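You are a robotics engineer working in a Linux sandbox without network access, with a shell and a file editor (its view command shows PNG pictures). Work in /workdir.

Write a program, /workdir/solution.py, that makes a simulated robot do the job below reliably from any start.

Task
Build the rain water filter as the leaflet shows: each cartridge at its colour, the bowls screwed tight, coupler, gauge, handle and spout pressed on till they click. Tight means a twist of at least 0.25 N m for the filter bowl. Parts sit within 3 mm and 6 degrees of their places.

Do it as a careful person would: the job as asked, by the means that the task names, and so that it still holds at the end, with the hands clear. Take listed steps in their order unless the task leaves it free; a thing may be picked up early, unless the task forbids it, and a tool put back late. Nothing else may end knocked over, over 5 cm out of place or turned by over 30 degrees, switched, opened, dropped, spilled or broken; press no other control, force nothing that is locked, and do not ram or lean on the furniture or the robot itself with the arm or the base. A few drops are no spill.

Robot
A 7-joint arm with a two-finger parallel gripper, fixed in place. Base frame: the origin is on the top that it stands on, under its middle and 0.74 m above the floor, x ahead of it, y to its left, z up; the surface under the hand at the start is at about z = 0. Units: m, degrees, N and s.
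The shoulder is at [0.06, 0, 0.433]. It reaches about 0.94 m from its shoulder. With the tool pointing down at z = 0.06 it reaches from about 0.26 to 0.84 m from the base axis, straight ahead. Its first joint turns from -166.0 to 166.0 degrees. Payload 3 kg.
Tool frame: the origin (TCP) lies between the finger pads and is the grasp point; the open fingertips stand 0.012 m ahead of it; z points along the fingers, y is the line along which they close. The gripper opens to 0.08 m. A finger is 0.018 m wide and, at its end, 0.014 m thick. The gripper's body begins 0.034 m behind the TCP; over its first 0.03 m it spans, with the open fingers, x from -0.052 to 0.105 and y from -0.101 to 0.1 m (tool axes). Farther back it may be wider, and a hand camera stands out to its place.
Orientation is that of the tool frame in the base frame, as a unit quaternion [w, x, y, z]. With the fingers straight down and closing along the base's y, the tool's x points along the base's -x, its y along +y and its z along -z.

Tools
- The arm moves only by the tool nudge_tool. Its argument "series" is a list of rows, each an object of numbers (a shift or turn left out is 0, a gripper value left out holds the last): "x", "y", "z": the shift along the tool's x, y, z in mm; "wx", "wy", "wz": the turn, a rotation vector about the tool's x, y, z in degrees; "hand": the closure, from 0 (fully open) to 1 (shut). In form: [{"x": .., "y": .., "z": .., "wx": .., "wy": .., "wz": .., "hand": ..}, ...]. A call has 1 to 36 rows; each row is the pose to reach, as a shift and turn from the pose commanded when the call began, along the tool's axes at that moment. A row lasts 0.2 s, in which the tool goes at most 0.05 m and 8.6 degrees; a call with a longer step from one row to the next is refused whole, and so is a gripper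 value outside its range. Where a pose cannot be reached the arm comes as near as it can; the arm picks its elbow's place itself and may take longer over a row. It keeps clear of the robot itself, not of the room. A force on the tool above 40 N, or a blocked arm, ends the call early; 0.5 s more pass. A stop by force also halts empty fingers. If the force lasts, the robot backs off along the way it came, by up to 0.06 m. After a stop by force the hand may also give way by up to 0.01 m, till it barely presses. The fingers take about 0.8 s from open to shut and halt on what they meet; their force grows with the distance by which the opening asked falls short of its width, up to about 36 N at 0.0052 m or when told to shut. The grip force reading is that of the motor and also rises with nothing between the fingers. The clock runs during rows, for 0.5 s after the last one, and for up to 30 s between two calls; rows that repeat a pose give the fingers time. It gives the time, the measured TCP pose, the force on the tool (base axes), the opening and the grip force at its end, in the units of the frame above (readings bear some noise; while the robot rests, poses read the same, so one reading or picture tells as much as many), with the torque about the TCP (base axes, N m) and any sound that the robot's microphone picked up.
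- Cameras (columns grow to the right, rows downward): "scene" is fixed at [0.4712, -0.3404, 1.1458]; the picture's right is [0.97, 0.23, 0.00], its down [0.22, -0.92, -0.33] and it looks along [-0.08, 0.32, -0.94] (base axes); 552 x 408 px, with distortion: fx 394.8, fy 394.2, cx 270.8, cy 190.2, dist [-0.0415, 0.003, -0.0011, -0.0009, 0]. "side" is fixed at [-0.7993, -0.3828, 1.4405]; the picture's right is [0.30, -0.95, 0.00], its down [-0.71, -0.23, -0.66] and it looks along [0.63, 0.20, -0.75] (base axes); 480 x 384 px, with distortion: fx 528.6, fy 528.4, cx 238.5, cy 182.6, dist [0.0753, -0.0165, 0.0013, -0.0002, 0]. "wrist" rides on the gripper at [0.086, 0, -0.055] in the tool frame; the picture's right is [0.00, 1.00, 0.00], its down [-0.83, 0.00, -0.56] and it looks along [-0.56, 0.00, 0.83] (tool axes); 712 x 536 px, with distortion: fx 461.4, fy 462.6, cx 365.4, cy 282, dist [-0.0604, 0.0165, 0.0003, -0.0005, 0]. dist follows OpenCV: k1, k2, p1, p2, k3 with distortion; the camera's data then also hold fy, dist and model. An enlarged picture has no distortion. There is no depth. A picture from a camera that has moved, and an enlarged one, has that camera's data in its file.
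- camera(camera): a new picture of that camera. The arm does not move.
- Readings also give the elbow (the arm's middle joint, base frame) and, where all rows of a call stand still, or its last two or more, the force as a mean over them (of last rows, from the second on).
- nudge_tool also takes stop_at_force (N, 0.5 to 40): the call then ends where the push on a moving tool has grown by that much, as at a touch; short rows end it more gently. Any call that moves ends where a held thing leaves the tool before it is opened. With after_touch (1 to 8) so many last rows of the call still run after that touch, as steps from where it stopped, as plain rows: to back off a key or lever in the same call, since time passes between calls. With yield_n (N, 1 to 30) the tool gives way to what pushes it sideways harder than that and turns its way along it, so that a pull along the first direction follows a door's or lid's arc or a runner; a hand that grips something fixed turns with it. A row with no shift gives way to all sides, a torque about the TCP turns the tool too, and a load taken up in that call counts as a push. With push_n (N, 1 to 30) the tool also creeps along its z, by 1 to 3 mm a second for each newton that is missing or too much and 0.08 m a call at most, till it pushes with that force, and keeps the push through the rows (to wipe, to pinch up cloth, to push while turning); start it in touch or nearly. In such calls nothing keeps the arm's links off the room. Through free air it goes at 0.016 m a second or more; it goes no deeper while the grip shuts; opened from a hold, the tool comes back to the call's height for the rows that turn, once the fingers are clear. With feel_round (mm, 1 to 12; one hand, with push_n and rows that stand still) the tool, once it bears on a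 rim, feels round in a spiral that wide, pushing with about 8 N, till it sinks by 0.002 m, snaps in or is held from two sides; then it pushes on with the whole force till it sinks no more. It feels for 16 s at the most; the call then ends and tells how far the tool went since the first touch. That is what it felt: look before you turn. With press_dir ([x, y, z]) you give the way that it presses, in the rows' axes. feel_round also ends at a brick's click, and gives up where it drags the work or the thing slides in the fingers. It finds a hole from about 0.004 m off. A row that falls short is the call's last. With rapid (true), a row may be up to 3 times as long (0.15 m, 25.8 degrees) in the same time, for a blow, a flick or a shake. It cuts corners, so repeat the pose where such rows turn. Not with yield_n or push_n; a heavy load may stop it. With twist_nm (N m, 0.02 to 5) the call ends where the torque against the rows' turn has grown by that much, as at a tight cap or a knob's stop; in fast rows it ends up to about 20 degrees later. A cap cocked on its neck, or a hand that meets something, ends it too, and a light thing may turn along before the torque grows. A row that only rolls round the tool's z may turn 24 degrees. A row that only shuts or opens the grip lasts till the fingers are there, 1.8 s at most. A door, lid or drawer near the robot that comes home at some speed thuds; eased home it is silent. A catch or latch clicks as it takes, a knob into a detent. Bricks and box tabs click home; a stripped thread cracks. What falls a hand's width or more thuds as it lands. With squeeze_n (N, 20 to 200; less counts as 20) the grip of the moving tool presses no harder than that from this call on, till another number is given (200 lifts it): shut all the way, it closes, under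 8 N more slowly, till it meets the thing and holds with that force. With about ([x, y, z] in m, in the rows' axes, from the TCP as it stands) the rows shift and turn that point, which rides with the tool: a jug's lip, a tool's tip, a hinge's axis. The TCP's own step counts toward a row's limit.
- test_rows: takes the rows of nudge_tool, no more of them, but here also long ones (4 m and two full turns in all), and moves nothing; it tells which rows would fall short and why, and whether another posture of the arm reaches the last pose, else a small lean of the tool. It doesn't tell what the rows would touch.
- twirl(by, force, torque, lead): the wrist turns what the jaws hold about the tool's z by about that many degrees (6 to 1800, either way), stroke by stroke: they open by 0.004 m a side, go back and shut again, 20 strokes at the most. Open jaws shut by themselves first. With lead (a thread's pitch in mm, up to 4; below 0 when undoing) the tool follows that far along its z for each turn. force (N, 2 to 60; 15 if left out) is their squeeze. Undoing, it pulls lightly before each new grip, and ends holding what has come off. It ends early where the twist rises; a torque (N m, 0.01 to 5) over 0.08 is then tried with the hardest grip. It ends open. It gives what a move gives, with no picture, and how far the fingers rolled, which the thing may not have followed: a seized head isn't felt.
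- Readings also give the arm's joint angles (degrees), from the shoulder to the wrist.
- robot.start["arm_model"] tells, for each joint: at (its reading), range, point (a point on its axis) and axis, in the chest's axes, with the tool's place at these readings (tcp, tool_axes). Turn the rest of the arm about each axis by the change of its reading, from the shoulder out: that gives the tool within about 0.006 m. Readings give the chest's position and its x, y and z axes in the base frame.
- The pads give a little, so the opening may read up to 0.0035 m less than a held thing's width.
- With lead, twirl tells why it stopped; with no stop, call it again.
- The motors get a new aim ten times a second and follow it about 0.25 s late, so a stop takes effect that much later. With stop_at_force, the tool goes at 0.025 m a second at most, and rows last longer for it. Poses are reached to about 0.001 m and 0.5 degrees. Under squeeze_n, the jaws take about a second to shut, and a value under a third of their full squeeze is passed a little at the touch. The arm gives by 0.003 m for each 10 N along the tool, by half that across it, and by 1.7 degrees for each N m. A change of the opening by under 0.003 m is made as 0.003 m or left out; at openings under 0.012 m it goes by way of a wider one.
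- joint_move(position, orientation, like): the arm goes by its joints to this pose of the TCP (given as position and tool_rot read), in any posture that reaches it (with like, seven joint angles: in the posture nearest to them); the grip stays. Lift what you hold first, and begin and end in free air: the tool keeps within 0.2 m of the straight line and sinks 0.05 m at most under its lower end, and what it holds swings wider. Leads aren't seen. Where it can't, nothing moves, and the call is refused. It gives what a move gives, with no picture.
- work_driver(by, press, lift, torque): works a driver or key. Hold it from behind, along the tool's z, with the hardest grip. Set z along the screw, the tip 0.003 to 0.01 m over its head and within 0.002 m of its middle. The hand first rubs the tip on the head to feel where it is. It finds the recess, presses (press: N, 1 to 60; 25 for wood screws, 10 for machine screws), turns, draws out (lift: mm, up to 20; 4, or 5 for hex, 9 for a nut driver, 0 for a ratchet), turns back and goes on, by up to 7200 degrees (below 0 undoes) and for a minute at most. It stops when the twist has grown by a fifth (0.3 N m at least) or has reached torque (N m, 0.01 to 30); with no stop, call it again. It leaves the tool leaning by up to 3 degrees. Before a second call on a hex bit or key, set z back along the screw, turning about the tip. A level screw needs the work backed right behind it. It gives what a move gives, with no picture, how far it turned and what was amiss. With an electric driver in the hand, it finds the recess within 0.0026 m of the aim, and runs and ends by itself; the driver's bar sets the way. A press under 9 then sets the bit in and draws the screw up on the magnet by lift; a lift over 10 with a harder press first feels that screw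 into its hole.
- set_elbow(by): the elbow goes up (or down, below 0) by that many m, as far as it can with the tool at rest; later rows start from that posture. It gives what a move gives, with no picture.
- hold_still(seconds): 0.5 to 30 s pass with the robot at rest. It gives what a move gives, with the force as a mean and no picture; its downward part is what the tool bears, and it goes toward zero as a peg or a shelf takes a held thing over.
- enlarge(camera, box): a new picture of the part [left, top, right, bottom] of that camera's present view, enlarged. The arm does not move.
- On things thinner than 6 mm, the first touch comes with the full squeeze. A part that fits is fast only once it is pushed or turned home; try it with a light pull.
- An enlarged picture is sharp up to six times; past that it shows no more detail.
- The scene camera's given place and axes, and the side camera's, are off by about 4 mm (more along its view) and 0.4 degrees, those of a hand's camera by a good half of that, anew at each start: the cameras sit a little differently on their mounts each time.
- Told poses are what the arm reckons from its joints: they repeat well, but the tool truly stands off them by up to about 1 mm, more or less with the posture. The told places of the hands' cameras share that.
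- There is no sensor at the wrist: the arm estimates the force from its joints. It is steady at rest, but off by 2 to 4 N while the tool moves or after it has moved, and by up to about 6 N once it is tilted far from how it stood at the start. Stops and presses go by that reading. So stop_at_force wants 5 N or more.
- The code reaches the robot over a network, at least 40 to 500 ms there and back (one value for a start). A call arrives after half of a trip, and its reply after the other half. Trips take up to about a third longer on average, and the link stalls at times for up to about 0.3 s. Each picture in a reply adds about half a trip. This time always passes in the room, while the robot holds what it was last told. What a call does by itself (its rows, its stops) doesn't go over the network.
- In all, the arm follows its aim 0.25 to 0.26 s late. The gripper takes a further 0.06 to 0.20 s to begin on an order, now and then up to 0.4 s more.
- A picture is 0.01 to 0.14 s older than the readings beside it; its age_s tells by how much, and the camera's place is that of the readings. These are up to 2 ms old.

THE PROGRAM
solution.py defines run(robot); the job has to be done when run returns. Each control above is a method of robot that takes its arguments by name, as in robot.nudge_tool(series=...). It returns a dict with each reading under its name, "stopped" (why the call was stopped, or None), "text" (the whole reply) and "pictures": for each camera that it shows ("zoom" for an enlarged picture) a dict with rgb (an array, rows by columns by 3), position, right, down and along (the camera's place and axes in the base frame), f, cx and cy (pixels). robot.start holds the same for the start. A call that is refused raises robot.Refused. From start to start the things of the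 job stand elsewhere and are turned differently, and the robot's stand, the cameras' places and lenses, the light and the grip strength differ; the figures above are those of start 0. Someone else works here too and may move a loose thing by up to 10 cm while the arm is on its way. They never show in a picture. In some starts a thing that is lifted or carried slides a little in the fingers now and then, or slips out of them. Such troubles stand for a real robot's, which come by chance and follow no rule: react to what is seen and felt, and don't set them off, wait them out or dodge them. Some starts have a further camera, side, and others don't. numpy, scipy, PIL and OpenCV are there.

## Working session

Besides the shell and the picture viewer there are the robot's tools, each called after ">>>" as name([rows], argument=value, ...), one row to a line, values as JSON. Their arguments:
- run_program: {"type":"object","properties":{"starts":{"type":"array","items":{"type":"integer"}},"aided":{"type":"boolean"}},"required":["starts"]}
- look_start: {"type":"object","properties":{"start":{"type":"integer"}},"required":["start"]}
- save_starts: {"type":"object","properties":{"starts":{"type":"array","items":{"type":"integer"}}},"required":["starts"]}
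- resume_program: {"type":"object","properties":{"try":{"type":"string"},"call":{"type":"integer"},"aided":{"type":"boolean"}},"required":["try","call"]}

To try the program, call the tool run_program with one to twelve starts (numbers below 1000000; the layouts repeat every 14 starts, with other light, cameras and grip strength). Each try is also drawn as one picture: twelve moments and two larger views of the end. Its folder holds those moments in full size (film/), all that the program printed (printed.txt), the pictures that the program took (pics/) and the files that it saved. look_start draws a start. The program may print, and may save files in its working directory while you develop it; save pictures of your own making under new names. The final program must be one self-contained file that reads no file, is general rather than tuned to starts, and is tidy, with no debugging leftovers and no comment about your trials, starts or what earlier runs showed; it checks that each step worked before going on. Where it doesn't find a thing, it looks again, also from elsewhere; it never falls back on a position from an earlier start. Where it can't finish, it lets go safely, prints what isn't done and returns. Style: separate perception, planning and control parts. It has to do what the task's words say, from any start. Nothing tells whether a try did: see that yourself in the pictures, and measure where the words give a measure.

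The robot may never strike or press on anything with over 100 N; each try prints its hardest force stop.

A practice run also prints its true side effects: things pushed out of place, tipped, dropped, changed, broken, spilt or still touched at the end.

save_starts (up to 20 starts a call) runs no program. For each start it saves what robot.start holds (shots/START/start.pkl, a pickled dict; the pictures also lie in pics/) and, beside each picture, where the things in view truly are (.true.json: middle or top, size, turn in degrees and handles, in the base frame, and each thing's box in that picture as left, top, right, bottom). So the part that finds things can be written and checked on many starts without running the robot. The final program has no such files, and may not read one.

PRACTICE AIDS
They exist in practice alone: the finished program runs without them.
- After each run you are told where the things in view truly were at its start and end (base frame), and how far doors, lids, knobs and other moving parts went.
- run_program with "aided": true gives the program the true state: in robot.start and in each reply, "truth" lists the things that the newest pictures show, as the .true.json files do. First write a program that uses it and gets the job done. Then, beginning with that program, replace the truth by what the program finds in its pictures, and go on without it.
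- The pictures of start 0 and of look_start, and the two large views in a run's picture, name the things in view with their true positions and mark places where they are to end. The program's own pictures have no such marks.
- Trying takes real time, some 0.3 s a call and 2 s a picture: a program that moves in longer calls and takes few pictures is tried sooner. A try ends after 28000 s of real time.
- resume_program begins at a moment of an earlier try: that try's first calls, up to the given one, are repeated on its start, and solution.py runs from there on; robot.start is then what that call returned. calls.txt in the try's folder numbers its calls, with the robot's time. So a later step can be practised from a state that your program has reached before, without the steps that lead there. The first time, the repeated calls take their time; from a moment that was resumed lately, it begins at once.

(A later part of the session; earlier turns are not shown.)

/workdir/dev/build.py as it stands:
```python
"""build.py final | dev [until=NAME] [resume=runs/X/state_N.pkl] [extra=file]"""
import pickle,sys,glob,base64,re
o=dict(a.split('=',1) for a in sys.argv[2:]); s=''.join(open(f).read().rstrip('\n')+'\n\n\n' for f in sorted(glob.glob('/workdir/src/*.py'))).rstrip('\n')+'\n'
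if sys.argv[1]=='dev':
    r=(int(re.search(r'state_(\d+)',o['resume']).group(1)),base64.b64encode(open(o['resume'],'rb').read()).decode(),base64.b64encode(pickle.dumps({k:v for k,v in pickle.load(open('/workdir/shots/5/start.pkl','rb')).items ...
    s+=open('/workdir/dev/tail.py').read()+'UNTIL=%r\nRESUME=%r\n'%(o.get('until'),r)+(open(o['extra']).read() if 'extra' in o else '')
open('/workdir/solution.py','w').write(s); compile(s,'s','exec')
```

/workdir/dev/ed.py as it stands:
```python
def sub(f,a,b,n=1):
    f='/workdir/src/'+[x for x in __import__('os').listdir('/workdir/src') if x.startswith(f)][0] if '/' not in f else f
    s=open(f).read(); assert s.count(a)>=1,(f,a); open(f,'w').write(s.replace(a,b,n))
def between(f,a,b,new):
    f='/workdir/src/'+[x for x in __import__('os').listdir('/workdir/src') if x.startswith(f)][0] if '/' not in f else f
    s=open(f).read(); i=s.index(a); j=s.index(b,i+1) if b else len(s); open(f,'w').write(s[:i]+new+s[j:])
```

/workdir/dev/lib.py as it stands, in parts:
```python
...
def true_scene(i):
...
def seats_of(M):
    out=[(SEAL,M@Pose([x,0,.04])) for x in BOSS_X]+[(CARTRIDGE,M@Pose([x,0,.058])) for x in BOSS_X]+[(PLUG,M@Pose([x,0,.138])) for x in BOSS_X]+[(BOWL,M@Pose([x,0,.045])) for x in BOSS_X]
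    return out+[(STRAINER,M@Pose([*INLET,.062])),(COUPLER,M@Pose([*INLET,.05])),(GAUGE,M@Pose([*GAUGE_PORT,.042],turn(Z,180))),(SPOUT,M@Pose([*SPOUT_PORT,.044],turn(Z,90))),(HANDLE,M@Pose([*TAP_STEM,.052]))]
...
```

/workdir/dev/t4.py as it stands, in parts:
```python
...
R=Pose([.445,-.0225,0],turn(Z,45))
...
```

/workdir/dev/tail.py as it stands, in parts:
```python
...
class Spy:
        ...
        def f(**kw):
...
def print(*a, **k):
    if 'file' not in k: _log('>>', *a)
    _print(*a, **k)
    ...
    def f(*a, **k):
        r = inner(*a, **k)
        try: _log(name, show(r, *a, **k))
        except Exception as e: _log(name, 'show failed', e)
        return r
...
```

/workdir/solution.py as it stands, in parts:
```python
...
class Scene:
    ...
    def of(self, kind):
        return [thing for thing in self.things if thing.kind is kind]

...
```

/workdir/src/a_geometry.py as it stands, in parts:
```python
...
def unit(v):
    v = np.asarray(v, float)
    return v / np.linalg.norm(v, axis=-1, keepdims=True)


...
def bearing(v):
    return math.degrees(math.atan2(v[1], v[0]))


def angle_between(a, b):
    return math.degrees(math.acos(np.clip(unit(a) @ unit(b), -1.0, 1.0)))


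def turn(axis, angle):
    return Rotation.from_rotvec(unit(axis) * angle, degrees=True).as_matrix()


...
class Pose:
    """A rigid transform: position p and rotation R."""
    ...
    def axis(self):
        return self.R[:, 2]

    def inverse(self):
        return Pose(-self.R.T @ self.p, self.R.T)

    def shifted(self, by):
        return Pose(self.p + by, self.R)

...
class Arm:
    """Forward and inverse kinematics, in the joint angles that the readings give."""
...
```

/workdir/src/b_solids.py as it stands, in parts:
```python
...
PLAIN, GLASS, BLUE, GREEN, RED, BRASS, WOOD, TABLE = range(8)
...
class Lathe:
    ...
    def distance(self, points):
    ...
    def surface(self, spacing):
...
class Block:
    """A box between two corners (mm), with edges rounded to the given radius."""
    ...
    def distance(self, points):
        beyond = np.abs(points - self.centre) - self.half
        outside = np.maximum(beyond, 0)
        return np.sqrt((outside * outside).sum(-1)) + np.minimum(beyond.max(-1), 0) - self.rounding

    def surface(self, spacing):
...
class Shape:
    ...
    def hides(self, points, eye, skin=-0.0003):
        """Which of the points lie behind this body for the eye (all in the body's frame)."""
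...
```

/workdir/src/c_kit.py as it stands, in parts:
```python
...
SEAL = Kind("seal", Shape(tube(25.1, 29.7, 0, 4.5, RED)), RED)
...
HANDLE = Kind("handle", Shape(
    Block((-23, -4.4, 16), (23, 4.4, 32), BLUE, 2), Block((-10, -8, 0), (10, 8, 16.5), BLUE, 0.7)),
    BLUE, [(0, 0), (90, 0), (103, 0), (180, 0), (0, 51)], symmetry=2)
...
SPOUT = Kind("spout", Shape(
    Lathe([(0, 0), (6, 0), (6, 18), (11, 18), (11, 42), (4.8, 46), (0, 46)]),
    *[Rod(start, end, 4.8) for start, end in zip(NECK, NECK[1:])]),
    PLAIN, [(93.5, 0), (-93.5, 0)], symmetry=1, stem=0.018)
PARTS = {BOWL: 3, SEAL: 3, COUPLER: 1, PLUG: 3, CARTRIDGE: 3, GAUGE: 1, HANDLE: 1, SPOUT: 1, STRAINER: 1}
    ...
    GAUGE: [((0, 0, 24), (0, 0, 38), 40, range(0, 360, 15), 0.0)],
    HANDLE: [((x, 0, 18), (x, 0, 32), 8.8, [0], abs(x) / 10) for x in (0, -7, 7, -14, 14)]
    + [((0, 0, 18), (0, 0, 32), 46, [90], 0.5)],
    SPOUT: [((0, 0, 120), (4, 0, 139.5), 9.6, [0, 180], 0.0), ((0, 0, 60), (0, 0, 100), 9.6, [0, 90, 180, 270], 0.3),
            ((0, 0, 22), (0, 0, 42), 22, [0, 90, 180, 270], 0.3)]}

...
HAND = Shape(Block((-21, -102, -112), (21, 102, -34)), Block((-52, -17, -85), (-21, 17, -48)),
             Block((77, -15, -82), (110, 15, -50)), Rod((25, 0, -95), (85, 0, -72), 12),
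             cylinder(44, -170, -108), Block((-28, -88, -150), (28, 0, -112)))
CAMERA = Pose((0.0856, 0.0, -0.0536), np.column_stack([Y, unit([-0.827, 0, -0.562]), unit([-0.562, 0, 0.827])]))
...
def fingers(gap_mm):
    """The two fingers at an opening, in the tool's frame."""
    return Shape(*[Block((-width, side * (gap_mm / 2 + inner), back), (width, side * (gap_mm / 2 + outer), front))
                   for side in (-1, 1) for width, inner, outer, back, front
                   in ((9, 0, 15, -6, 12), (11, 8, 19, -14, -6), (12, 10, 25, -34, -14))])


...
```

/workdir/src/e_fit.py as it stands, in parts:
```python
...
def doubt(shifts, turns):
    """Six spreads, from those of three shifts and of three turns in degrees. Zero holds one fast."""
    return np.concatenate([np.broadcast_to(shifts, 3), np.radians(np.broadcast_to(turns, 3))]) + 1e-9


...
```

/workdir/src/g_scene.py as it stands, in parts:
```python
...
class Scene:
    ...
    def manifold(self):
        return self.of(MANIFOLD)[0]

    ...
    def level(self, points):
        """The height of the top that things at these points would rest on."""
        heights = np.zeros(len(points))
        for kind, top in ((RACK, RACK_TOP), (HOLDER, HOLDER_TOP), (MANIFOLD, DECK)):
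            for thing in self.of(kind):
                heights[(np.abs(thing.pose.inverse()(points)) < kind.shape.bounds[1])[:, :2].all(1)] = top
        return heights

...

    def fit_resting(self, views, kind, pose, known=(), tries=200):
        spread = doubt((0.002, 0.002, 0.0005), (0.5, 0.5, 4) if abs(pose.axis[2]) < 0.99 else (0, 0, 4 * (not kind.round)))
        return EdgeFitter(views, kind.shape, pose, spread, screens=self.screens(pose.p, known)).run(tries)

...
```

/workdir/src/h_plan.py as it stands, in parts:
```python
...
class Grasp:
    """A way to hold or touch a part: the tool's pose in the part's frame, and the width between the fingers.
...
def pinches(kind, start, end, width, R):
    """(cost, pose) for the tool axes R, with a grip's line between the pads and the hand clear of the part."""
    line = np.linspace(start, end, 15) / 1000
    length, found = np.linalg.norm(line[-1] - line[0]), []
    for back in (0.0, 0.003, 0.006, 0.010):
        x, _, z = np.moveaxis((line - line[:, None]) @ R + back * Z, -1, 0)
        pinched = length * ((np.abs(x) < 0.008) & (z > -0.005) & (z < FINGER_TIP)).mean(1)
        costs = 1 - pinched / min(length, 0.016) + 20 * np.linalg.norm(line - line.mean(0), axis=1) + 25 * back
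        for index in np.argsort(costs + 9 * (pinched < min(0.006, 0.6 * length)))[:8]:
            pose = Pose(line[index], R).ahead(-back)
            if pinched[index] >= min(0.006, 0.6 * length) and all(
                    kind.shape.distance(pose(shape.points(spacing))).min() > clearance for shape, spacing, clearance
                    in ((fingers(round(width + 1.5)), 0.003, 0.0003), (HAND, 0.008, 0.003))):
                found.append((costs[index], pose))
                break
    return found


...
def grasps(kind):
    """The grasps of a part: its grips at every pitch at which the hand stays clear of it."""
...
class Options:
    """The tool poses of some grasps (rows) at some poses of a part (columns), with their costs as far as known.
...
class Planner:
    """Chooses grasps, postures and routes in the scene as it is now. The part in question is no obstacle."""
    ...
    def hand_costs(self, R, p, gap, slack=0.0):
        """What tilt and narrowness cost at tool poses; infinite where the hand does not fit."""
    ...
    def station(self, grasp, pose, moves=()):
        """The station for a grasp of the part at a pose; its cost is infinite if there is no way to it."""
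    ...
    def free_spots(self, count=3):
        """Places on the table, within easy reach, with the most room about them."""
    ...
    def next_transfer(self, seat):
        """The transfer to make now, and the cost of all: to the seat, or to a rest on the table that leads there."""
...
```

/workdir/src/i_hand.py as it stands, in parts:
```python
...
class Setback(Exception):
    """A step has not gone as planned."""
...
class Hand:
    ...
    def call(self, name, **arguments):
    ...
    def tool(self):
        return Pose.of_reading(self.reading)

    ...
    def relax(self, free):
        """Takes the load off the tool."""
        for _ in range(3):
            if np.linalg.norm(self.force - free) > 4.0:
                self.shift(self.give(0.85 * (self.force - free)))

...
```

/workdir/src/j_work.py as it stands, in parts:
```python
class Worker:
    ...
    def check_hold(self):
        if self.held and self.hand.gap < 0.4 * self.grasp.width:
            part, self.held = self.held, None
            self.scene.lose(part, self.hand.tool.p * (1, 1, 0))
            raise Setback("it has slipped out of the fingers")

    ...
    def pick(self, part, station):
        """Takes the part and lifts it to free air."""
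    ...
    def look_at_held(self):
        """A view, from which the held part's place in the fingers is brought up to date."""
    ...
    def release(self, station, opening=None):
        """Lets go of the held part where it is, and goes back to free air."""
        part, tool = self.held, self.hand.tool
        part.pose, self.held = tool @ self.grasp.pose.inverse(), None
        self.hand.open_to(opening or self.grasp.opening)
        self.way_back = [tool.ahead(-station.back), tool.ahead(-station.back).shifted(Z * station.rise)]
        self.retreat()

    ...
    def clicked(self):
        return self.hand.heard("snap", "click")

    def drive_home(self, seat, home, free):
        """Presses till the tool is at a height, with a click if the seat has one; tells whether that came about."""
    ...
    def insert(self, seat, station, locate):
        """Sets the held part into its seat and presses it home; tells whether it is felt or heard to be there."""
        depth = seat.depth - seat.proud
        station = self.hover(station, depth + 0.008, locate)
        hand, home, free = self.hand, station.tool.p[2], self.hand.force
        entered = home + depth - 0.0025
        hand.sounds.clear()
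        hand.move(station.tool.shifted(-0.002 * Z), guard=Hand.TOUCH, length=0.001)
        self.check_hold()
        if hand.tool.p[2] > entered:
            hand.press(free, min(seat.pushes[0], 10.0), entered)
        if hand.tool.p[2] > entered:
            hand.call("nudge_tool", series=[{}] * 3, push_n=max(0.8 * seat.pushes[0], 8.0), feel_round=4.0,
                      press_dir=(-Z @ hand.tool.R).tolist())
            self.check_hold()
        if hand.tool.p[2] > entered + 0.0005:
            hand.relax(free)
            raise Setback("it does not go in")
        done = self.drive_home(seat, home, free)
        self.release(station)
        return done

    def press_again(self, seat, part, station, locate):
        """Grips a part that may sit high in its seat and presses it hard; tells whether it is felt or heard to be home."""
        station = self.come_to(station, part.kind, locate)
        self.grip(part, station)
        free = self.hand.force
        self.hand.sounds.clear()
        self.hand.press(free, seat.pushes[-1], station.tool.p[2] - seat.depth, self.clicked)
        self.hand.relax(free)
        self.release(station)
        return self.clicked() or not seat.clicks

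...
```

```bash
cd /workdir && cat > /tmp/e.py <<'E'
exec(open('/workdir/dev/ed.py').read())
sub('c','Block((-23, -4.4, 16), (23, 4.4, 32), BLUE, 2), Block((-10, -8, 0), (10, 8, 16.5), BLUE, 0.7)','Block((-23, -4.2, 16), (23, 4.2, 32), BLUE, 2.5), Block((-9.7, -7.8, 0), (9.7, 7.8, 16.2), BLUE, 0.7)')
sub('c','(x, 0, 32), 8.8,','(x, 0, 32), 8.4,')
sub('c','[0, 180], 0.0), ((0, 0, 60), (0, 0, 100), 9.6, [0, 90, 180, 270], 0.3),\n            ((0, 0, 22), (0, 0, 42), 22, [0, 90, 180, 270], 0.3)]}','[0, 180], 0.3), ((0, 0, 60), (0, 0, 100), 9.6, [0, 90, 180, 270], 0.2),\n            ((0, 0, 22), (0, 0, 42), 22, [0, 90, 180, 270], 0.0)]}')
sub('h','''            if pinched[index] >= min(0.006, 0.6 * length) and all(
                    kind.shape.distance(pose(shape.points(spacing))).min() > clearance for shape, spacing, clearance
                    in ((fingers(round(width + 1.5)), 0.003, 0.0003), (HAND, 0.008, 0.003))):
                found.append((costs[index], pose))
                break
    return found
''','''            tips = pose(fingers(round(width + 1.5)).points(0.003))
            if (pinched[index] >= min(0.006, 0.6 * length) and kind.shape.distance(pose(HAND.points(0.008))).min() > 0.003
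                    and kind.shape.distance(np.concatenate([tips, tips - 0.0012 * Z])).min() > 0.0003):
                found.append((costs[index] + 4.0 * foot_hidden(kind, pose, width), pose))
                break
    return found


def foot_hidden(kind, tool, width):
    """Whether the hand's camera would see next to nothing of the lower end of a part that is held from a pose."""
    points, normals, _ = kind.shape.surface(0.004)
    camera = tool @ CAMERA
    points = points[(points[:, 2] < 0.045) & (((camera.p - points) * normals).sum(1) > 0)]
    seen = (np.abs(unit(points - camera.p) @ camera.R[:, 1]) < 0.47) & ~kind.shape.hides(points, camera.p)
    back = tool.inverse()
    return (seen & ~fingers(round(width)).hides(back(points), back(camera.p))).sum() < 0.4 * len(points) - 1
''')
sub('g','''    def fit_resting(self, views, kind, pose, known=(), tries=200):
        spread = doubt((0.002, 0.002, 0.0005), (0.5, 0.5, 4) if abs(pose.axis[2]) < 0.99 else (0, 0, 4 * (not kind.round)))
''','''    def settled(self, kind, pose):
        """A pose, brought to rest on the top beneath it or in a hole of that, if it nearly does."""
        over = pose(kind.shape.points(kind.shape.size / 20))[:, 2].min() - self.level(pose(kind.shape.centre)[None])[0]
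        over = min(over, over + kind.stem, key=abs)
        return pose.shifted(-Z * over) if abs(over) < 0.004 else pose

    def fit_resting(self, views, kind, pose, known=(), tries=200):
        pose = self.settled(kind, pose)
        spread = doubt((0.002, 0.002, 0.0003), (0.5, 0.5, 4) if abs(pose.axis[2]) < 0.99 else (0, 0, 4 * (not kind.round)))
''')
between('j','''        if hand.tool.p[2] > entered:
            hand.call("nudge_tool", series=[{}] * 3''','    def press_again','''        if hand.tool.p[2] > entered:
            hand.call("nudge_tool", series=[{}] * 3, push_n=max(0.8 * seat.pushes[0], 8.0), feel_round=4.0,
                      press_dir=(-Z @ hand.tool.R).tolist())
            self.check_hold()
            self.look_at_held()
            off = self.held.pose.p - station.pose.p
            if not self.clicked() and (hand.tool.p[2] > entered + 0.0005 or np.linalg.norm(off[:2]) > 0.005):
                hand.relax(free)
                raise Setback("it does not go in")
        done = self.drive_home(seat, home, free)
        if seat.clicks and not done:
            raise Setback("it does not click")
        self.release(station)
        return done

''')
E
python /tmp/e.py; cat > /tmp/g5.py <<'E'
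exec(open('/workdir/dev/lib.py').read())
for k in PARTS:
    if k is SEAL: continue
    t=time.time();G=grasps(k); H=[g for g in G if foot_hidden(k,g.pose,g.width*1000)]
    print(k.name,len(G),len(H),round(time.time()-t,1),sorted({(round(g.pitch)*int(np.sign(((g.pose@CAMERA).p-g.pose.p)@unit(np.cross(g.pose.R[:,1],Z))*(g.pose.axis@unit(np.cross(g.pose.R[:,1],Z)) or 1))),round(g.pose.p[2]*100)) for g in H if g.pitch<91})[:30])
E
OMP_NUM_THREADS=1 python /tmp/g5.py; cat /tmp/t4.py
```

```text
bowl 126 67 0.8 [(-90, 1), (-90, 7), (-90, 11), (-75, 1), (-75, 7), (-75, 11), (-60, 11), (-60, 12), (-45, 11), (-45, 12), (-30, 11), (-30, 12), (30, 11), (30, 12), (45, 11), (45, 12)]
coupler 148 46 0.3 [(-90, 1), (-90, 4), (-75, 1), (-75, 4), (-60, 1), (-60, 2), (-60, 4), (-45, 1), (-45, 2), (45, 1), (45, 2), (45, 4)]
plug 111 2 0.3 [(-90, 3)]
cartridge 104 34 0.3 [(-90, 4), (-90, 8), (-75, 4), (-75, 5), (-75, 8)]
gauge 2304 0 1.2 []
handle 367 58 2.4 [(-90, 3), (-75, 3), (-60, 3), (15, 3), (30, 3), (45, 3)]
spout 501 141 5.8 [(-90, 8), (-90, 13), (-75, 3), (-75, 7), (-75, 8), (-75, 13), (-60, 8), (-60, 13), (-45, 13), (-45, 14), (0, 13), (0, 14), (15, 13), (30, 13), (30, 14), (45, 8), (45, 9), (45, 13), (45, 14)]
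strainer 102 0 0.3 []
exec(open('/workdir/dev/lib.py').read())
arm=Arm(pickle.load(open('/workdir/shots/0/start.pkl','rb')))
tl=lambda st:angle_between(st.tool.axis,-Z)
def go(P,st,held=None):
    global q,s
    t=time.time(); pts=hand_points()
    if held: pts=np.concatenate([pts,st.grasp.pose.inverse()(held.kind.shape.points(.012))])
    r=P.route(q,st.posture,pts); s+=('' if r and len(r)<3 else '{%s}'%(r and len(r)))+('{%.0fs}'%(time.time()-t) if time.time()-t>3 else '')
    if not r: pickle.dump((q,st.posture,pts,[(t.kind.name,t.pose.p,t.pose.R) for t in S.things if t is not held],S.table),open('/tmp/nr%d_%d.pkl'%(i,len(s)),'wb'))
    q=st.posture
for i in map(int,sys.argv[1:]):
    S=true_scene(i); s=''; T0=time.time(); q=np.array([36.5,-6.5,3.1,137.3,.5,49.2,39.3]); seats=seats_of(S.manifold.pose)
    for part in S.of(PLUG):
        P=Planner(arm,S,part)
        if P.next_transfer(seats[6][1])[1]>5:
            t=time.time(); r=P.raking(seats[6][1]); s+=' rake(%d,%d)'%tuple(part.pose.p[:2]*1000)
            if r:
                tr=r[1]; d=tr.place.work[-2].p-tr.place.tool.p; s+='%.1f(%.0f)>%s[%.0fs]'%(tr.cost,tl(tr.place),(d[:2]*1000).round(),time.time()-t); part.pose=part.pose.shifted(d)
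            else: s+='FAIL'
    for k,seat in seats:
        part=[t for t in S.of(k) if not t.fixed]; part=min(part,key=lambda t:np.linalg.norm(t.centre-seat.p)) if k is not CARTRIDGE else [t for t in part if t.name.startswith(['mesh','sed','carb'][3-len(part)])][0]
        s+=' '+k.name[:3]; goal=seat.shifted(Z*.018) if k is SEAL else seat
        for step in range(3):
            t=time.time(); P=Planner(arm,S,part); tr,c=P.next_transfer(goal)
            if tr is None: s+=':FAIL(%d,%d)'%tuple(part.pose.p[:2]*1000); break
            s+=':%.1f'%tr.cost+('(%.0f>%.0f)'%(tl(tr.pick),tl(tr.place)) if tl(tr.pick)+tl(tr.place)>5 else '')+('[%.0fs]'%(time.time()-t) if time.time()-t>4 else '')
            go(Planner(arm,S),tr.pick); go(P,tr.place,part); part.pose=tr.place.pose
            if np.linalg.norm(part.pose.p-goal.p)<1e-6: break
        part.pose=seat; part.fixed=True
        if k is SEAL: st=Planner(arm,S,part).reach(SEAL_PRESSES,SEAL.alike(seat)); s+='+%.1f(%.0f)'%(st.cost,tl(st)) if st else '+FAIL'
        if k is BOWL: st=Planner(arm,S,part).screwing(seat); s+='+%.1f(%.0f)/%d'%(st.cost,tl(st),15*len(st.work)) if st else '+FAIL'
    print(i,s,'%.0fs'%(time.time()-T0),flush=True)
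```

```bash
cd /workdir && cat > /tmp/e.py <<'E'
exec(open('/workdir/dev/ed.py').read())
sub('h','costs[index] + 4.0 * foot_hidden(kind, pose, width)','costs[index] + 4.0 * (kind is SPOUT and foot_hidden(kind, pose, width))')
E
python /tmp/e.py; cat > /tmp/t5.py <<'E'
exec(open('/workdir/dev/lib.py').read())
arm=Arm(pickle.load(open('/workdir/shots/0/start.pkl','rb')))
tl=lambda st:angle_between(st.tool.axis,-Z)
for i in map(int,sys.argv[1:]):
    S=true_scene(i); seats=seats_of(S.manifold.pose); s=''
    for k,seat in seats[:-2]:
        part=[t for t in S.of(k) if not t.fixed][0]; part.pose=seat; part.fixed=True
    part=S.of(SPOUT)[0]; goal=seats[-2][1]; rng=np.random.default_rng(i)
    spot=Planner(arm,S,part).free_spots(2)
    for start in [part.pose]+[Pose(spot[j%len(spot)],turn(Z,rng.uniform(0,360)))@SPOUT.rests[j%2].shifted(-SPOUT.rests[j%2].R@SPOUT.shape.centre*(1,1,0)) for j in range(3)]:
        part.pose=start; s+=' |'
        for step in range(3):
            t=time.time(); P=Planner(arm,S,part); tr,c=P.next_transfer(goal)
            if tr is None: s+=':FAIL'; break
            s+=' %.1f(z%.0f %.0f>%.0f%s)'%(tr.cost,1000*tr.pick.grasp.pose.p[2],tl(tr.pick),tl(tr.place),'H'*int(foot_hidden(SPOUT,tr.pick.grasp.pose,1000*tr.pick.grasp.width)))+('[%.0fs]'%(time.time()-t) if time.time()-t>6 else '')
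            part.pose=tr.place.pose
            if np.linalg.norm(part.pose.p-goal.p)<1e-6: break
    print(i,s,flush=True)
E
(OMP_NUM_THREADS=1 python /tmp/t5.py 0 1 2 3 4 5 6 > /tmp/o1 2>&1 & OMP_NUM_THREADS=1 python /tmp/t5.py 7 8 9 10 11 12 >/tmp/o2 2>&1; wait); cat /tmp/o1 /tmp/o2
```

```text
0  | 8.1(z134 45>45H)[7s] |:FAIL |:FAIL |:FAIL
1  | 8.2(z134 45>45H) |:FAIL |:FAIL |:FAIL
2  | 8.8(z132 45>45H) | 4.2(z80 3>90) |:FAIL | 4.3(z80 3>90)
3  | 9.5(z134 45>45H) | 4.0(z83 18>75) |:FAIL | 4.4(z83 18>75)
4  | 7.5(z134 45>45H) |:FAIL |:FAIL |:FAIL
5  | 7.7(z132 45>45H) |:FAIL |:FAIL |:FAIL
6  | 8.0(z134 45>45H) |:FAIL |:FAIL |:FAIL
7  | 8.8(z132 45>45H)[8s] | 4.3(z82 18>75) |:FAIL | 3.8(z83 18>75)
8  | 8.5(z134 45>45H) |:FAIL |:FAIL |:FAIL
9  | 8.9(z132 45>45H) | 3.8(z83 18>75) |:FAIL | 4.0(z82 18>75)
10  | 3.3(z132 30>30) |:FAIL |:FAIL |:FAIL
11  | 3.4(z133 15>15) |:FAIL |:FAIL |:FAIL
12  | 8.0(z134 45>45H) |:FAIL |:FAIL |:FAIL
```

```bash
cd /workdir && cat > /tmp/t6.py <<'E'
exec(open('/workdir/dev/lib.py').read())
arm=Arm(pickle.load(open('/workdir/shots/0/start.pkl','rb')))
G=[]
for (a,b,w) in [((0,0,120),(4,0,139.5),9.6),((0,0,60),(0,0,110),9.6),((0,0,22),(0,0,42),22)]:
    for cl in range(0,360,30):
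        for pitch in range(-90,91,15):
            f=pinches(SPOUT,a,b,w,turn(Z,cl)@turn(Y,180+pitch))
            if f:
                c,p=min(f,key=lambda x:x[0]); g=Grasp(p,w/1000,c); g.tag=(a[2],cl,pitch,'H'*int(c>3)); G.append(g)
print(len(G))
for i in map(int,sys.argv[1:]):
    S=true_scene(i); seats=seats_of(S.manifold.pose); s=''
    for k,seat in seats[:-2]:
        part=[t for t in S.of(k) if not t.fixed][0]; part.pose=seat; part.fixed=True
    part=S.of(SPOUT)[0]; goal=seats[-2][1]; P=Planner(arm,S,part)
    O=Options(P,G,[goal]); K=Options(P,G,[part.pose]); res=[]
    for r,g in enumerate(G):
        if O.hand_costs[r,0]<9:
            c=P.station(g,goal).cost+O.hand_costs[r,0]
            if c<7: res.append((c,K.hand_costs[r,0]+(P.station(g,part.pose).cost if K.hand_costs[r,0]<9 else 0),g.tag))
    print(i,np.round(goal.p-arm.shoulder,2)[:2],round(bearing(S.manifold.pose.R[:,0])),round(bearing(part.pose.R[:,0])),' '.join('%s:%.1f/%.1f'%(','.join(map(str,t)),c,k) for c,k,t in sorted(res)[:16]))
E
(OMP_NUM_THREADS=1 python /tmp/t6.py 0 2 > /tmp/o1 2>&1 & OMP_NUM_THREADS=1 python /tmp/t6.py 3 5 >/tmp/o2 2>&1; wait); cat /tmp/o1 /tmp/o2;  sed -n '/^ *775 /,/^ *806 /p' runs/028_start5/log.txt | cut -c1-170
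```

```text
160
0 [ 0.17 -0.04] 45 -131 60,150,60,:1.6/1.6 120,0,-45,H:1.9/2.2 120,180,45,H:1.9/2.2 120,150,90,H:2.1/2.2 60,150,75,H:2.1/1.9 60,330,-60,:2.2/inf 120,330,-90,H:2.3/inf 60,150,90,H:2.5/2.4 120,180,30,H:3.9/2.0
2 [ 0.13 -0.06] 90 -97 60,300,-60,:1.4/1.7 60,120,60,:1.4/1.4 60,150,60,:1.5/1.9 60,120,75,H:1.6/1.8 60,330,-60,:1.6/inf 22,150,60,:1.6/inf 60,150,75,H:1.8/2.2 120,150,90,H:1.9/2.4 120,330,-90,H:2.0/inf 60,150,90,H:2.1/2.7 60,300,-75,:2.2/inf 60,120,90,H:2.3/2.4 60,120,45,:2.5/1.1 60,300,-45,:2.9/1.2 120,0,-45,H:2.9/2.0 120,180,45,H:3.5/1.6
160
3 [ 0.13 -0.06] 89 -111 60,120,60,:1.3/1.3 60,300,-60,:1.3/1.7 60,150,60,:1.5/1.4 60,330,-60,:1.6/inf 22,150,60,:1.7/inf 60,120,75,H:1.7/1.7 60,150,75,H:1.8/1.8 120,150,90,H:1.9/2.2 120,330,-90,H:2.1/inf 60,150,90,H:2.1/2.6 60,300,-75,:2.2/inf 60,120,90,H:2.3/2.3 60,300,-45,:3.0/1.3 120,0,-45,H:3.0/1.8 60,120,45,:3.1/1.0 60,150,45,:3.3/1.1
5 [ 0.17 -0.04] 45 -132 60,150,60,:1.7/1.5 120,0,-45,H:2.1/2.1 120,180,45,H:2.1/1.9 120,150,90,H:2.1/2.2 60,150,75,H:2.1/1.8 120,330,-90,H:2.3/inf 60,330,-60,:2.3/inf 60,150,90,H:2.5/2.5 120,180,30,H:3.5/1.9
 775  365 correction manifold [0. 0. 0.] [0. 0. 0.]
 775  365 height_at gauge 0.5
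 775  365 ===== spout
 780  382 enter cost 1.7 tilt 45 w 10 pitch 45 p [ 123. -336.  139.] q [   5.   32.  -41.  158.  101.  -24. -181.]
 781  383 find_again spout [ 117.3 -340.6    7.1] d [-5.4 -4.5 -0.4] tilt 0
 783  385 find_again spout [ 117.4 -340.4    6.9] d [ 0.1  0.2 -0.3] tilt 0
 785  388 shut gap 8.8 force 43.3
 789  395 refused joint_move it found no way there; nothing moved
 795  404 enter cost 1.6 tilt 45 w 10 pitch 45 p [232. -36. 176.] q [-20. -17.  -6. 168.  13.  73.  11.]
 796  405 fit_held spout 0.67 d [2.8 2.1 1.1] [-0.9  0.8 -0.1]
 796  405 correction manifold [-0.04  0.14 -0.27] [ 0.01 -0.02 -0.03]
 798  409 fit_held spout 0.65 d [ 0.  -0.  -0.3] [ 0.  -0.1  0.1]
 798  409 correction manifold [ 0.12  0.37 -0.63] [ 0.   -0.02 -0.05]
 800  412 nudge_tool STOP stopped in row 8: the force on the tool changed by as much as was aske None F [-1.6, -1.1, -2.5] p [0.2327, -0.0372, 0.1959]
 802  413 press limit 10.0 load [0.4 1.  8.3] over floor 5.6
 804  426 >> spout: it does not go in
 805  428 ===== spout
 807  429 enter cost 2.0 tilt 44 w 10 pitch 44 p [231. -37. 175.] q [-22. -17.  -3. 168.  13.  72.  11.]
 808  430 fit_held spout 0.66 d [-0.3 -3.5 -0.4] [ 2.6 -0.2 -0.7]
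 808  430 correction manifold [ 0.03  0.25 -0.27] [ 0.01 -0.02 -0.08]
 810  433 fit_held spout 0.63 d [-0.2 -1.1 -0.4] [ 0.2 -0.2  0.3]
 810  434 correction manifold [ 0.03  0.23 -0.36] [ 0.05 -0.06 -0.06]
 812  436 nudge_tool STOP stopped in row 8: the force on the tool changed by as much as was aske None F [-1.5, -1.6, -3.0] p [0.2315, -0.0363, 0.1952]
 814  438 press limit 10.0 load [-0.3 -0.2  9.4] over floor 4.8
 815  443 nudge_tool STOP stopped in row 3: it sank and bears again, or is held from two sides;  None F [-1.8, -2.1, -0.6] p [0.2354, -0.0351, 0.1752]
 819  448 press limit 30.0 load [-0.9 -0.8 32.4] over floor 6.3
 821  450 press limit 36.0 load [-1.2 -0.7 36.6] over floor 6.3
 826  455 correction manifold [ 0.21  0.25 -0.36] [-0.03  0.01 -0.01]
 826  455 height_at spout None
 829  459 correction manifold [-0.2   0.08 -0.89] [-0.25  0.17  0.1 ]
 829  459 height_at spout None
 834  465 correction manifold [0. 0. 0.] [0. 0. 0.]
 834  465 height_at spout None
 834  465 >> spout: it is not at its seat
 834  465 ===== spout
 839  473 study spout [196. -26.   9.] doubt True shade 0.00
 839  473 find_parts missing []
 844  480 find_again spout [ 166.9 -103.6   13.4] d [-1.3  0.  -0.4] tilt 93
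 844  480 study spout [196. -26.   9.] doubt False shade 0.00
 844  480 >> spout: the hand cannot get at it
 844  480 ===== spout
 844  480 >> spout: the hand cannot get at it
 844  480 ===== spout
 844  480 >> spout: the hand cannot get at it
 844  480 ===== handle
 850  486 enter cost 0.6 tilt 30 w 9 pitch 30 p [  78. -292.   56.] q [-103.    7.    9.  158.   26.   42. -165.]
 851  487 find_again handle [  78.9 -291.9   23. ] d [ 1.4  0.  -1.3] tilt 0
 853  489 find_again handle [  79.1 -291.2   23.2] d [0.2 0.7 0.2] tilt 0
 855  491 shut gap 14.6 force 42.9
 856  492 >> handle: the fingers closed to 15 mm
 857  494 ===== handle
 860  496 enter cost 0.8 tilt 30 w 9 pitch 30 p [  79. -291.   55.] q [-145.   11.   49.  159.   15.   40. -157.]
 861  497 find_again handle [  78.6 -292.5   22.5] d [-0.5 -1.3 -0.7] tilt 0
 863  499 find_again handle [  79.5 -291.4   23.1] d [0.9 1.1 0.6] tilt 0
 865  501 shut gap 14.6 force 43.4
 866  502 >> handle: the fingers closed to 15 mm
 867  504 ===== handle
 871  507 enter cost 0.9 tilt 45 w 46 pitch 45 p [  83. -294.   52.] q [-62.  15. -11. 148. -23.  58. -13.]
 872  508 find_again handle [  78.3 -292.8   22.7] d [-1.2 -1.4 -0.5] tilt 0
 874  511 find_again handle [  78.4 -293.    21.2] d [ 0.1 -0.2 -1.4] tilt 0
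 876  514 shut gap 45.2 force 42.4
 881  520 enter cost 2.1 tilt 45 w 46 pitch 45 p [284. -69.  81.] q [-36.  11.  10. 156.  14.  57.   7.]
 882  521 fit_held handle 0.78 d [ 0.6  1.2 -1.2] [-1.5  0.9 -1.7]
 882  521 correction manifold [ 0.05  0.12 -0.35] [ 0.07 -0.08 -0.05]
 884  525 fit_held handle 0.74 d [ 0.7 -0.3  0.7] [ 0.6 -0.   0.3]
 884  525 correction manifold [-0.13  0.24 -0.39] [ 0.16 -0.17 -0.07]
 886  529 nudge_tool STOP stopped in row 24: the force on the tool changed by as much as was ask None F [-2.2, -0.4, 0.1] p [0.2843, -0.0692, 0.0791]
 888  531 nudge_tool STOP None snap F [-2.5, -0.1, 9.3] p [0.2841, -0.069, 0.0775]
 888  531 press limit 30.0 load [-1.   1.8 11.7] over floor 3.8
 893  536 correction manifold [-0.1   0.09 -0.4 ] [ 0.07 -0.07 -0.01]
 893  536 height_at handle -4.2
 893  536 ===== spout
 893  536 >> spout: the hand cannot get at it
 893  536 ===== spout
 893  536 >> spout: the hand cannot get at it
 893  536 ===== spout
 893  537 >> spout: the hand cannot get at it
 893  537 ===== spout
 893  537 >> spout: the hand cannot get at it
 893  537 ===== withdrawing
 893  537 >> Not done: spout
 893  537 end
```

```bash
cd /workdir && cat > /tmp/e.py <<'E'
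exec(open('/workdir/dev/ed.py').read())
between('c','    SPOUT: [((0, 0, 120)','\n\n# The furniture','''    SPOUT: [((0, 0, 120), (4, 0, 139.5), 9.6, [0, 180], 0.3), ((0, 0, 60), (0, 0, 110), 9.6, range(0, 360, 30), 0.2),
            ((0, 0, 22), (0, 0, 42), 22, range(0, 360, 30), 0.0)]}''')
E
python /tmp/e.py; (OMP_NUM_THREADS=1 python /tmp/t5.py 0 1 2 3 4 5 6 > /tmp/o1 2>&1 & OMP_NUM_THREADS=1 python /tmp/t5.py 7 8 9 10 11 12 >/tmp/o2 2>&1; wait); cat /tmp/o1 /tmp/o2; python dev/build.py dev resume=runs/028_start5/state_0713.pkl; cat dev/tail.py
```

```text
0  | 3.9(z90 60>60)[15s] |:FAIL |:FAIL |:FAIL
1  | 4.9(z90 60>60) |:FAIL |:FAIL |:FAIL
2  | 3.4(z87 45>45) | 3.3(z88 18>75) |:FAIL | 3.5(z88 18>75)
3  | 3.6(z90 60>60) | 3.8(z88 18>75) |:FAIL | 4.1(z88 18>75)
4  | 3.7(z90 60>60) |:FAIL |:FAIL |:FAIL
5  | 3.8(z90 60>60) |:FAIL |:FAIL |:FAIL
6  | 3.7(z90 60>60) |:FAIL |:FAIL |:FAIL
7  | 3.0(z87 45>45)[15s] | 3.2(z88 18>75) |:FAIL | 3.4(z88 18>75)
8  | 3.9(z90 60>60) |:FAIL |:FAIL |:FAIL
9  | 2.9(z87 45>45) | 3.5(z88 18>75) |:FAIL | 3.2(z88 18>75)
10  | 2.8(z104 30>30) |:FAIL |:FAIL |:FAIL
11  | 3.4(z133 15>15) |:FAIL |:FAIL |:FAIL
12  | 3.7(z90 60>60) |:FAIL |:FAIL |:FAIL


# ---- development only ----
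import pickle, io, time, traceback, base64, sys
np.set_printoptions(suppress=True, linewidth=200, precision=4)
_NAMED = {k.name: k for k in list(globals().values()) if isinstance(k, Kind)}
_NAMED.update({"seat " + s.name: s for step in LEAFLET for s in step})
_NAMED.update({k: v for k, v in list(globals().items()) if isinstance(v, type) and v.__module__ == Pose.__module__})
_IDS = {id(v): k for k, v in _NAMED.items()}
class _P(pickle.Pickler):
    def persistent_id(s, o): return _IDS.get(id(o))
class _U(pickle.Unpickler):
    def persistent_load(s, k): return _NAMED[k]
def _dumps(o):
    f = io.BytesIO(); _P(f).dump(o); return f.getvalue()
def _loads(b): return _U(io.BytesIO(b)).load()
class Spy:
    def __init__(s, robot, first=0): s.robot = robot; s.Refused = robot.Refused; s.n = first; s.start = robot.start; s.f = open('calls.pkl', 'wb'); s.t0 = time.time()
    def __getattr__(s, name):
        def f(**kw):
            s.n += 1
            try: r = getattr(s.robot, name)(**kw)
            except s.Refused as e:
                pickle.dump((s.n, name, kw, {'refused': str(e)}), s.f); _log('refused', name, str(e)[:80]); raise
            q = dict(r)
            if name == 'enlarge':
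                z = dict(r['pictures']['zoom']); z['rgb'] = cv2.imencode('.png', z['rgb'])[1].tobytes(); q['pictures'] = {'zoom': z}
            pickle.dump((s.n, name, kw, q), s.f); s.f.flush()
            if r.get('stopped') or r.get('heard'): _log(name, 'STOP', str(r.get('stopped'))[:70], r.get('heard'), 'F', r.get('ft_force'), 'p', r.get('position'))
            return r
        return f
_S = {}
def _log(*a):
    if 'spy' in _S: print('%4d %4.0f' % (_S['spy'].n, time.time() - _S['spy'].t0), *a, file=_S['log'], flush=True)
_print = print
def print(*a, **k):
    if 'file' not in k: _log('>>', *a)
    _print(*a, **k)
def _trace(owner, name, show):
    inner = owner[name] if isinstance(owner, dict) else getattr(owner, name)
    def f(*a, **k):
        r = inner(*a, **k)
        try: _log(name, show(r, *a, **k))
        except Exception as e: _log(name, 'show failed', e)
        return r
    owner.__setitem__(name, f) if isinstance(owner, dict) else setattr(owner, name, f)
def _d(a, b):
    d = a.inverse() @ b; return '%s %s' % ((d.p * 1000).round(1), rotation_vector(d.R).round(1))
def _st(s): return s and 'cost %.1f tilt %.0f w %.0f pitch %.0f p %s q %s' % (s.cost, angle_between(s.tool.axis, -Z), s.grasp.width * 1000, s.grasp.pitch, (s.tool.p * 1000).round(), s.posture.round())
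_trace(globals(), 'fit_held', lambda r, v, p, t: '%s %.2f d %s %s' % (p.kind.name, r.support, ((r.pose.p - p.pose.p) @ t.R * 1000).round(1), (rotation_vector(r.pose.R @ p.pose.R.T) @ t.R).round(1)))
_trace(Scene, 'correction', lambda r, s, v, t, p, h=None: '%s %s %s' % (t.kind.name, ((r(p) - p) * 1000).round(2), rotation_vector(r.R).round(2)))
_trace(Scene, 'find_again', lambda r, s, v, p, th: '%s %s' % (p.kind.name, r and '%s d %s tilt %.0f' % ((r.p * 1000).round(1), ((r.p - p.pose.p) * 1000).round(1), angle_between(r.axis, Z))))
_trace(Scene, 'calibrate', lambda r, s, *a: _d(Pose(), r) + ' manifold %s %.2f' % (s.manifold.pose.p, bearing(s.manifold.pose.R[:, 0])))
_trace(Scene, 'find_parts', lambda r, s, v: 'missing %s' % [k.name for k in s.missing()])
_trace(Scene, 'height_at', lambda r, s, v, p, *a: '%s %s' % (p.kind.name, r and round(r * 1000, 1)))
_trace(Scene, 'study', lambda r, s, v, t: '%s %s doubt %s shade %.2f' % (t.kind.name, (t.centre * 1000).round(), t.doubtful, t.shade))
_trace(Hand, 'twist', lambda r, s, st, ax, a, *b, **k: '%.0f %s Tz %.2f F %s off %s' % (a, r, s.reading['torque'][2], s.force, ((s.tool.p - ax)[:2] * 1000).round(1)))
_trace(Worker, 'enter', lambda r, s, st: _st(st))
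_trace(Hand, 'shut', lambda r, s, *a: 'gap %.1f force %s' % (s.gap * 1000, s.reading['grip_force']))
_trace(Hand, 'press', lambda r, s, free, limit, floor, *a: 'limit %s load %s over floor %.1f' % (limit, (s.force - free).round(1), (s.tool.p[2] - floor) * 1000))
_look = Worker.look
def _look2(s):
    v = _look(s); pickle.dump((s.hand.robot.n, _dumps(_state(s))), _S['looks']); _S['looks'].flush(); return v
Worker.look = _look2
def _state(job): return {k: v for k, v in job.__dict__.items() if k != 'hand'}
_attempt = Job.attempt
def _attempt2(s, name, *a):
    _log('=====', name); open('state_%04d.pkl' % s.hand.robot.n, 'wb').write(_dumps(_state(s)))
    if UNTIL and name.startswith(UNTIL): s.finish = lambda: None; raise SystemExit
    return _attempt(s, name, *a)
Job.attempt = _attempt2
_init = Job.__init__
def _init2(s, robot):
    if RESUME: robot.start = dict(_loads(base64.b64decode(RESUME[2])), **robot.start)
    _init(s, robot)
    if RESUME: s.__dict__.update(_loads(base64.b64decode(RESUME[1]))); s.hand.call('hold_still', seconds=0.5)
Job.__init__ = _init2
_run = run
def run(robot):
    _S.update(spy=Spy(robot, RESUME[0] if RESUME else 0), log=open('log.txt', 'w'), looks=open('looks.pkl', 'wb'))
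    try: _run(_S['spy'])
    except SystemExit: pass
    except Exception: print(traceback.format_exc()[-900:])
    _log('end')
```

```bash
cd /workdir && sed -n '1,3p;712,716p' runs/028_start5/calls.txt | cut -c1-150
```

```text
1 1.7 s nudge_tool
2 5.2 s joint_move
3 8.6 s joint_move
712 1619.0 s nudge_tool
713 1619.3 s enlarge
714 1622.3 s nudge_tool
715 1624.4 s joint_move
716 1626.5 s joint_move
```

>>> resume_program(try="028_start5", call=713)

```text
start 5: the program ran to its end; ended at 1889 s after 117 calls; force stops 0; side effects: none; picture: runs/029_start5/film.png
truly, at the start (base frame, m): bowl seal middle [0.527, 0.055, 0.018], turned -139.0 degrees; mesh cartridge middle [0.584, 0.287, 0.045], turned -158.0 degrees; cartridge plug middle [0.253, 0.089, 0.014], turned -51.0 degrees; bowl seal middle [0.456, -0.008, 0.018], turned -139.0 degrees; sediment cartridge middle [0.613, 0.202, 0.045], turned 117.0 degrees; cartridge plug middle [0.369, -0.202, 0.014], turned -10.0 degrees; bowl seal middle [0.384, -0.071, 0.018], turned -139.0 degrees; carbon cartridge middle [0.377, 0.299, 0.045], turned -43.0 degrees; cartridge plug middle [0.271, -0.223, 0.014], turned 158.0 degrees; filter bowl middle [0.575, 0.441, 0.029], turned 138.0 degrees; filter bowl middle [0.697, 0.362, 0.065], turned -141.0 degrees; filter bowl middle [0.8, 0.289, 0.029], turned -19.0 degrees; hose coupler middle [0.206, -0.243, 0.062], turned -132.0 degrees; pressure gauge middle [0.119, -0.247, 0.028], turned -132.0 degrees; tap handle middle [0.077, -0.293, 0.041], turned -132.0 degrees; swan neck spout middle [0.103, -0.357, 0.085], turned -42.0 degrees
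truly, at the end (base frame, m): bowl seal middle [0.445, 0.141, 0.042], turned -28.0 degrees; mesh cartridge middle [0.446, 0.141, 0.103], turned 170.0 degrees; cartridge plug middle [0.312, 0.007, 0.152], turned 139.0 degrees; bowl seal middle [0.378, 0.075, 0.042], turned 39.0 degrees; sediment cartridge middle [0.378, 0.074, 0.103], turned 159.0 degrees; cartridge plug middle [0.377, 0.074, 0.152], turned 16.0 degrees; bowl seal middle [0.31, 0.006, 0.042], turned 154.0 degrees; carbon cartridge middle [0.311, 0.007, 0.103], turned -65.0 degrees; cartridge plug middle [0.446, 0.142, 0.152], turned 157.0 degrees; filter bowl middle [0.311, 0.007, 0.11], turned 131.0 degrees; filter bowl middle [0.378, 0.074, 0.11], turned -141.0 degrees; filter bowl middle [0.445, 0.142, 0.11], turned 147.0 degrees; hose coupler middle [0.525, 0.182, 0.087], turned -90.0 degrees; pressure gauge middle [0.486, 0.221, 0.061], turned -135.0 degrees; tap handle middle [0.281, -0.066, 0.068], turned -135.0 degrees; swan neck spout middle [0.212, -0.017, 0.123], turned -135.0 degrees
The filter is built.
```

```bash
cd /workdir && cut -c1-170 runs/029_start5/log.txt
```

```text
 714    1 ===== gauge
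 720    7 enter cost 1.6 tilt 0 w 40 pitch 0 p [ 120. -248.   43.] q [ -57.   16.  -26.  151. -154.  -16. -165.]
 721    8 find_again gauge [ 119.1 -246.6    9.4] d [-1.4  1.  -0.1] tilt 0
 723   11 find_again gauge [ 119.  -246.5    9. ] d [-0.   0.1 -0.4] tilt 0
 725   14 shut gap 38.9 force 43.4
 730   24 refused joint_move it found no way there; nothing moved
 735   31 enter cost 0.0 tilt 0 w 40 pitch 0 p [ 230. -470.   33.] q [-70.  22.   0. 137.  -0.  22.  -5.]
 736   32 fit_held gauge 0.59 d [-0.1  0.2 -1. ] [ 0.1 -0.3  1. ]
 738   37 fit_held gauge 0.59 d [ 0.3 -0.   0.6] [-0.1  0.3  0. ]
 740   42 nudge_tool STOP stopped in row 18: the force on the tool changed by as much as was ask None F [-0.4, 0.1, 1.6] p [0.2296, -0.4698, 0.0329]
 745   48 enter cost 0.6 tilt 0 w 40 pitch 0 p [ 230. -470.   33.] q [-23.  31. -42. 134.  44.  30.  99.]
 746   49 find_again gauge [ 230.6 -470.6    0.6] d [ 0.6 -0.6  0.6] tilt 0
 748   53 find_again gauge [ 231.  -470.7    0.3] d [ 0.4 -0.1 -0.4] tilt 0
 750   55 shut gap 38.9 force 42.6
 756   71 enter cost 0.5 tilt 0 w 40 pitch 0 p [486. 221.  75.] q [ 26.  20.   1. 140.  -1.  20. -77.]
 757   72 fit_held gauge 0.63 d [-0.6 -0.1  0.4] [ 0.  -0.4  1. ]
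 757   72 correction manifold [ 0.16 -0.22 -1.01] [0.02 0.11 0.03]
 759   76 fit_held gauge 0.61 d [-0.2  0.  -0.3] [-0.1 -0.1  0. ]
 759   76 correction manifold [ 0.06 -0.21 -0.75] [0.   0.2  0.07]
 761   82 nudge_tool STOP stopped in row 25: the force on the tool changed by as much as was ask None F [0.5, -0.3, 1.8] p [0.4862, 0.2199, 0.0765]
 765   86 nudge_tool STOP None snap F [-9.1, -5.5, 27.5] p [0.4861, 0.22, 0.0751]
 765   86 press limit 30.0 load [-10.5  -5.1  28.2] over floor 6.9
 771   94 correction manifold [0. 0. 0.] [0. 0. 0.]
 771   94 height_at gauge 0.6
 771   94 ===== spout
 776  123 enter cost 1.5 tilt 60 w 10 pitch 60 p [ 131. -333.   98.] q [ 33.  53. -72. 158.  -2.  36. -61.]
 777  124 find_again spout [ 122.6 -335.3    6.9] d [-0.2  0.8 -0.7] tilt 0
 779  126 find_again spout [ 122.8 -335.2    7. ] d [0.2 0.2 0.1] tilt 0
 781  130 shut gap 8.3 force 43.4
 788  144 enter cost 1.7 tilt 60 w 10 pitch 60 p [234. -45. 134.] q [-43.  -6.  -0. 165.  28.  78.  11.]
 789  146 fit_held spout 0.62 d [-1.3  0.  -1.8] [ 2.9 -3.  -1.3]
 789  146 correction manifold [-0.29 -0.28 -0.2 ] [-0.   -0.01  0.04]
 791  150 fit_held spout 0.59 d [ 1.6 -0.1  0.7] [ 0.2  0.6 -0.1]
 791  151 correction manifold [-0.44  0.28 -0.6 ] [-0.03 -0.04 -0.03]
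 793  156 nudge_tool STOP stopped in row 28: the force on the tool changed by as much as was ask None F [-3.8, -1.8, -0.8] p [0.2337, -0.0476, 0.1343]
 796  159 nudge_tool STOP None snap F [-5.1, -5.0, 16.5] p [0.2333, -0.048, 0.1329]
 796  159 press limit 30.0 load [-3.  -2.4 18.7] over floor 6.8
 802  166 correction manifold [-0.28 -0.39 -0.15] [ 0.05 -0.05 -0.01]
 802  166 height_at spout -1.9
 802  166 ===== handle
 805  171 enter cost 0.8 tilt 45 w 46 pitch 45 p [  81. -295.   54.] q [-62.  16. -11. 148. -23.  58. -13.]
 806  173 find_again handle [  77.6 -293.2   24.8] d [ 0.1 -1.3  0.5] tilt 0
 808  175 find_again handle [  77.4 -293.2   24.7] d [-0.2  0.  -0.1] tilt 0
 810  178 shut gap 45.2 force 42.8
 815  185 enter cost 2.1 tilt 45 w 46 pitch 45 p [284. -69.  81.] q [-36.  11.  10. 156.  14.  57.   7.]
 816  186 fit_held handle 0.76 d [ 1.1  1.  -1.5] [-1.7  0.4 -1.9]
 816  186 correction manifold [-0.24  0.24 -0.13] [-0.07 -0.03 -0.19]
 818  190 fit_held handle 0.77 d [ 0.8 -0.2  0.9] [ 0.6 -0.1  0.3]
 818  190 correction manifold [-0.22  0.13  0.24] [-0.06 -0.08 -0.09]
 820  195 nudge_tool STOP stopped in row 21: the force on the tool changed by as much as was ask None F [-2.0, -1.8, 0.3] p [0.2844, -0.0686, 0.0831]
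 822  197 nudge_tool STOP None snap F [-0.9, -1.0, 10.7] p [0.2843, -0.0683, 0.0815]
 825  199 press limit 30.0 load [ 0.   1.5 29.6] over floor 7.6
 830  206 correction manifold [ 0.19  0.03 -0.14] [-0.02 -0.03 -0.01]
 830  206 height_at handle -3.2
 830  206 ===== withdrawing
 830  206 >> The filter is built.
 830  206 end
```

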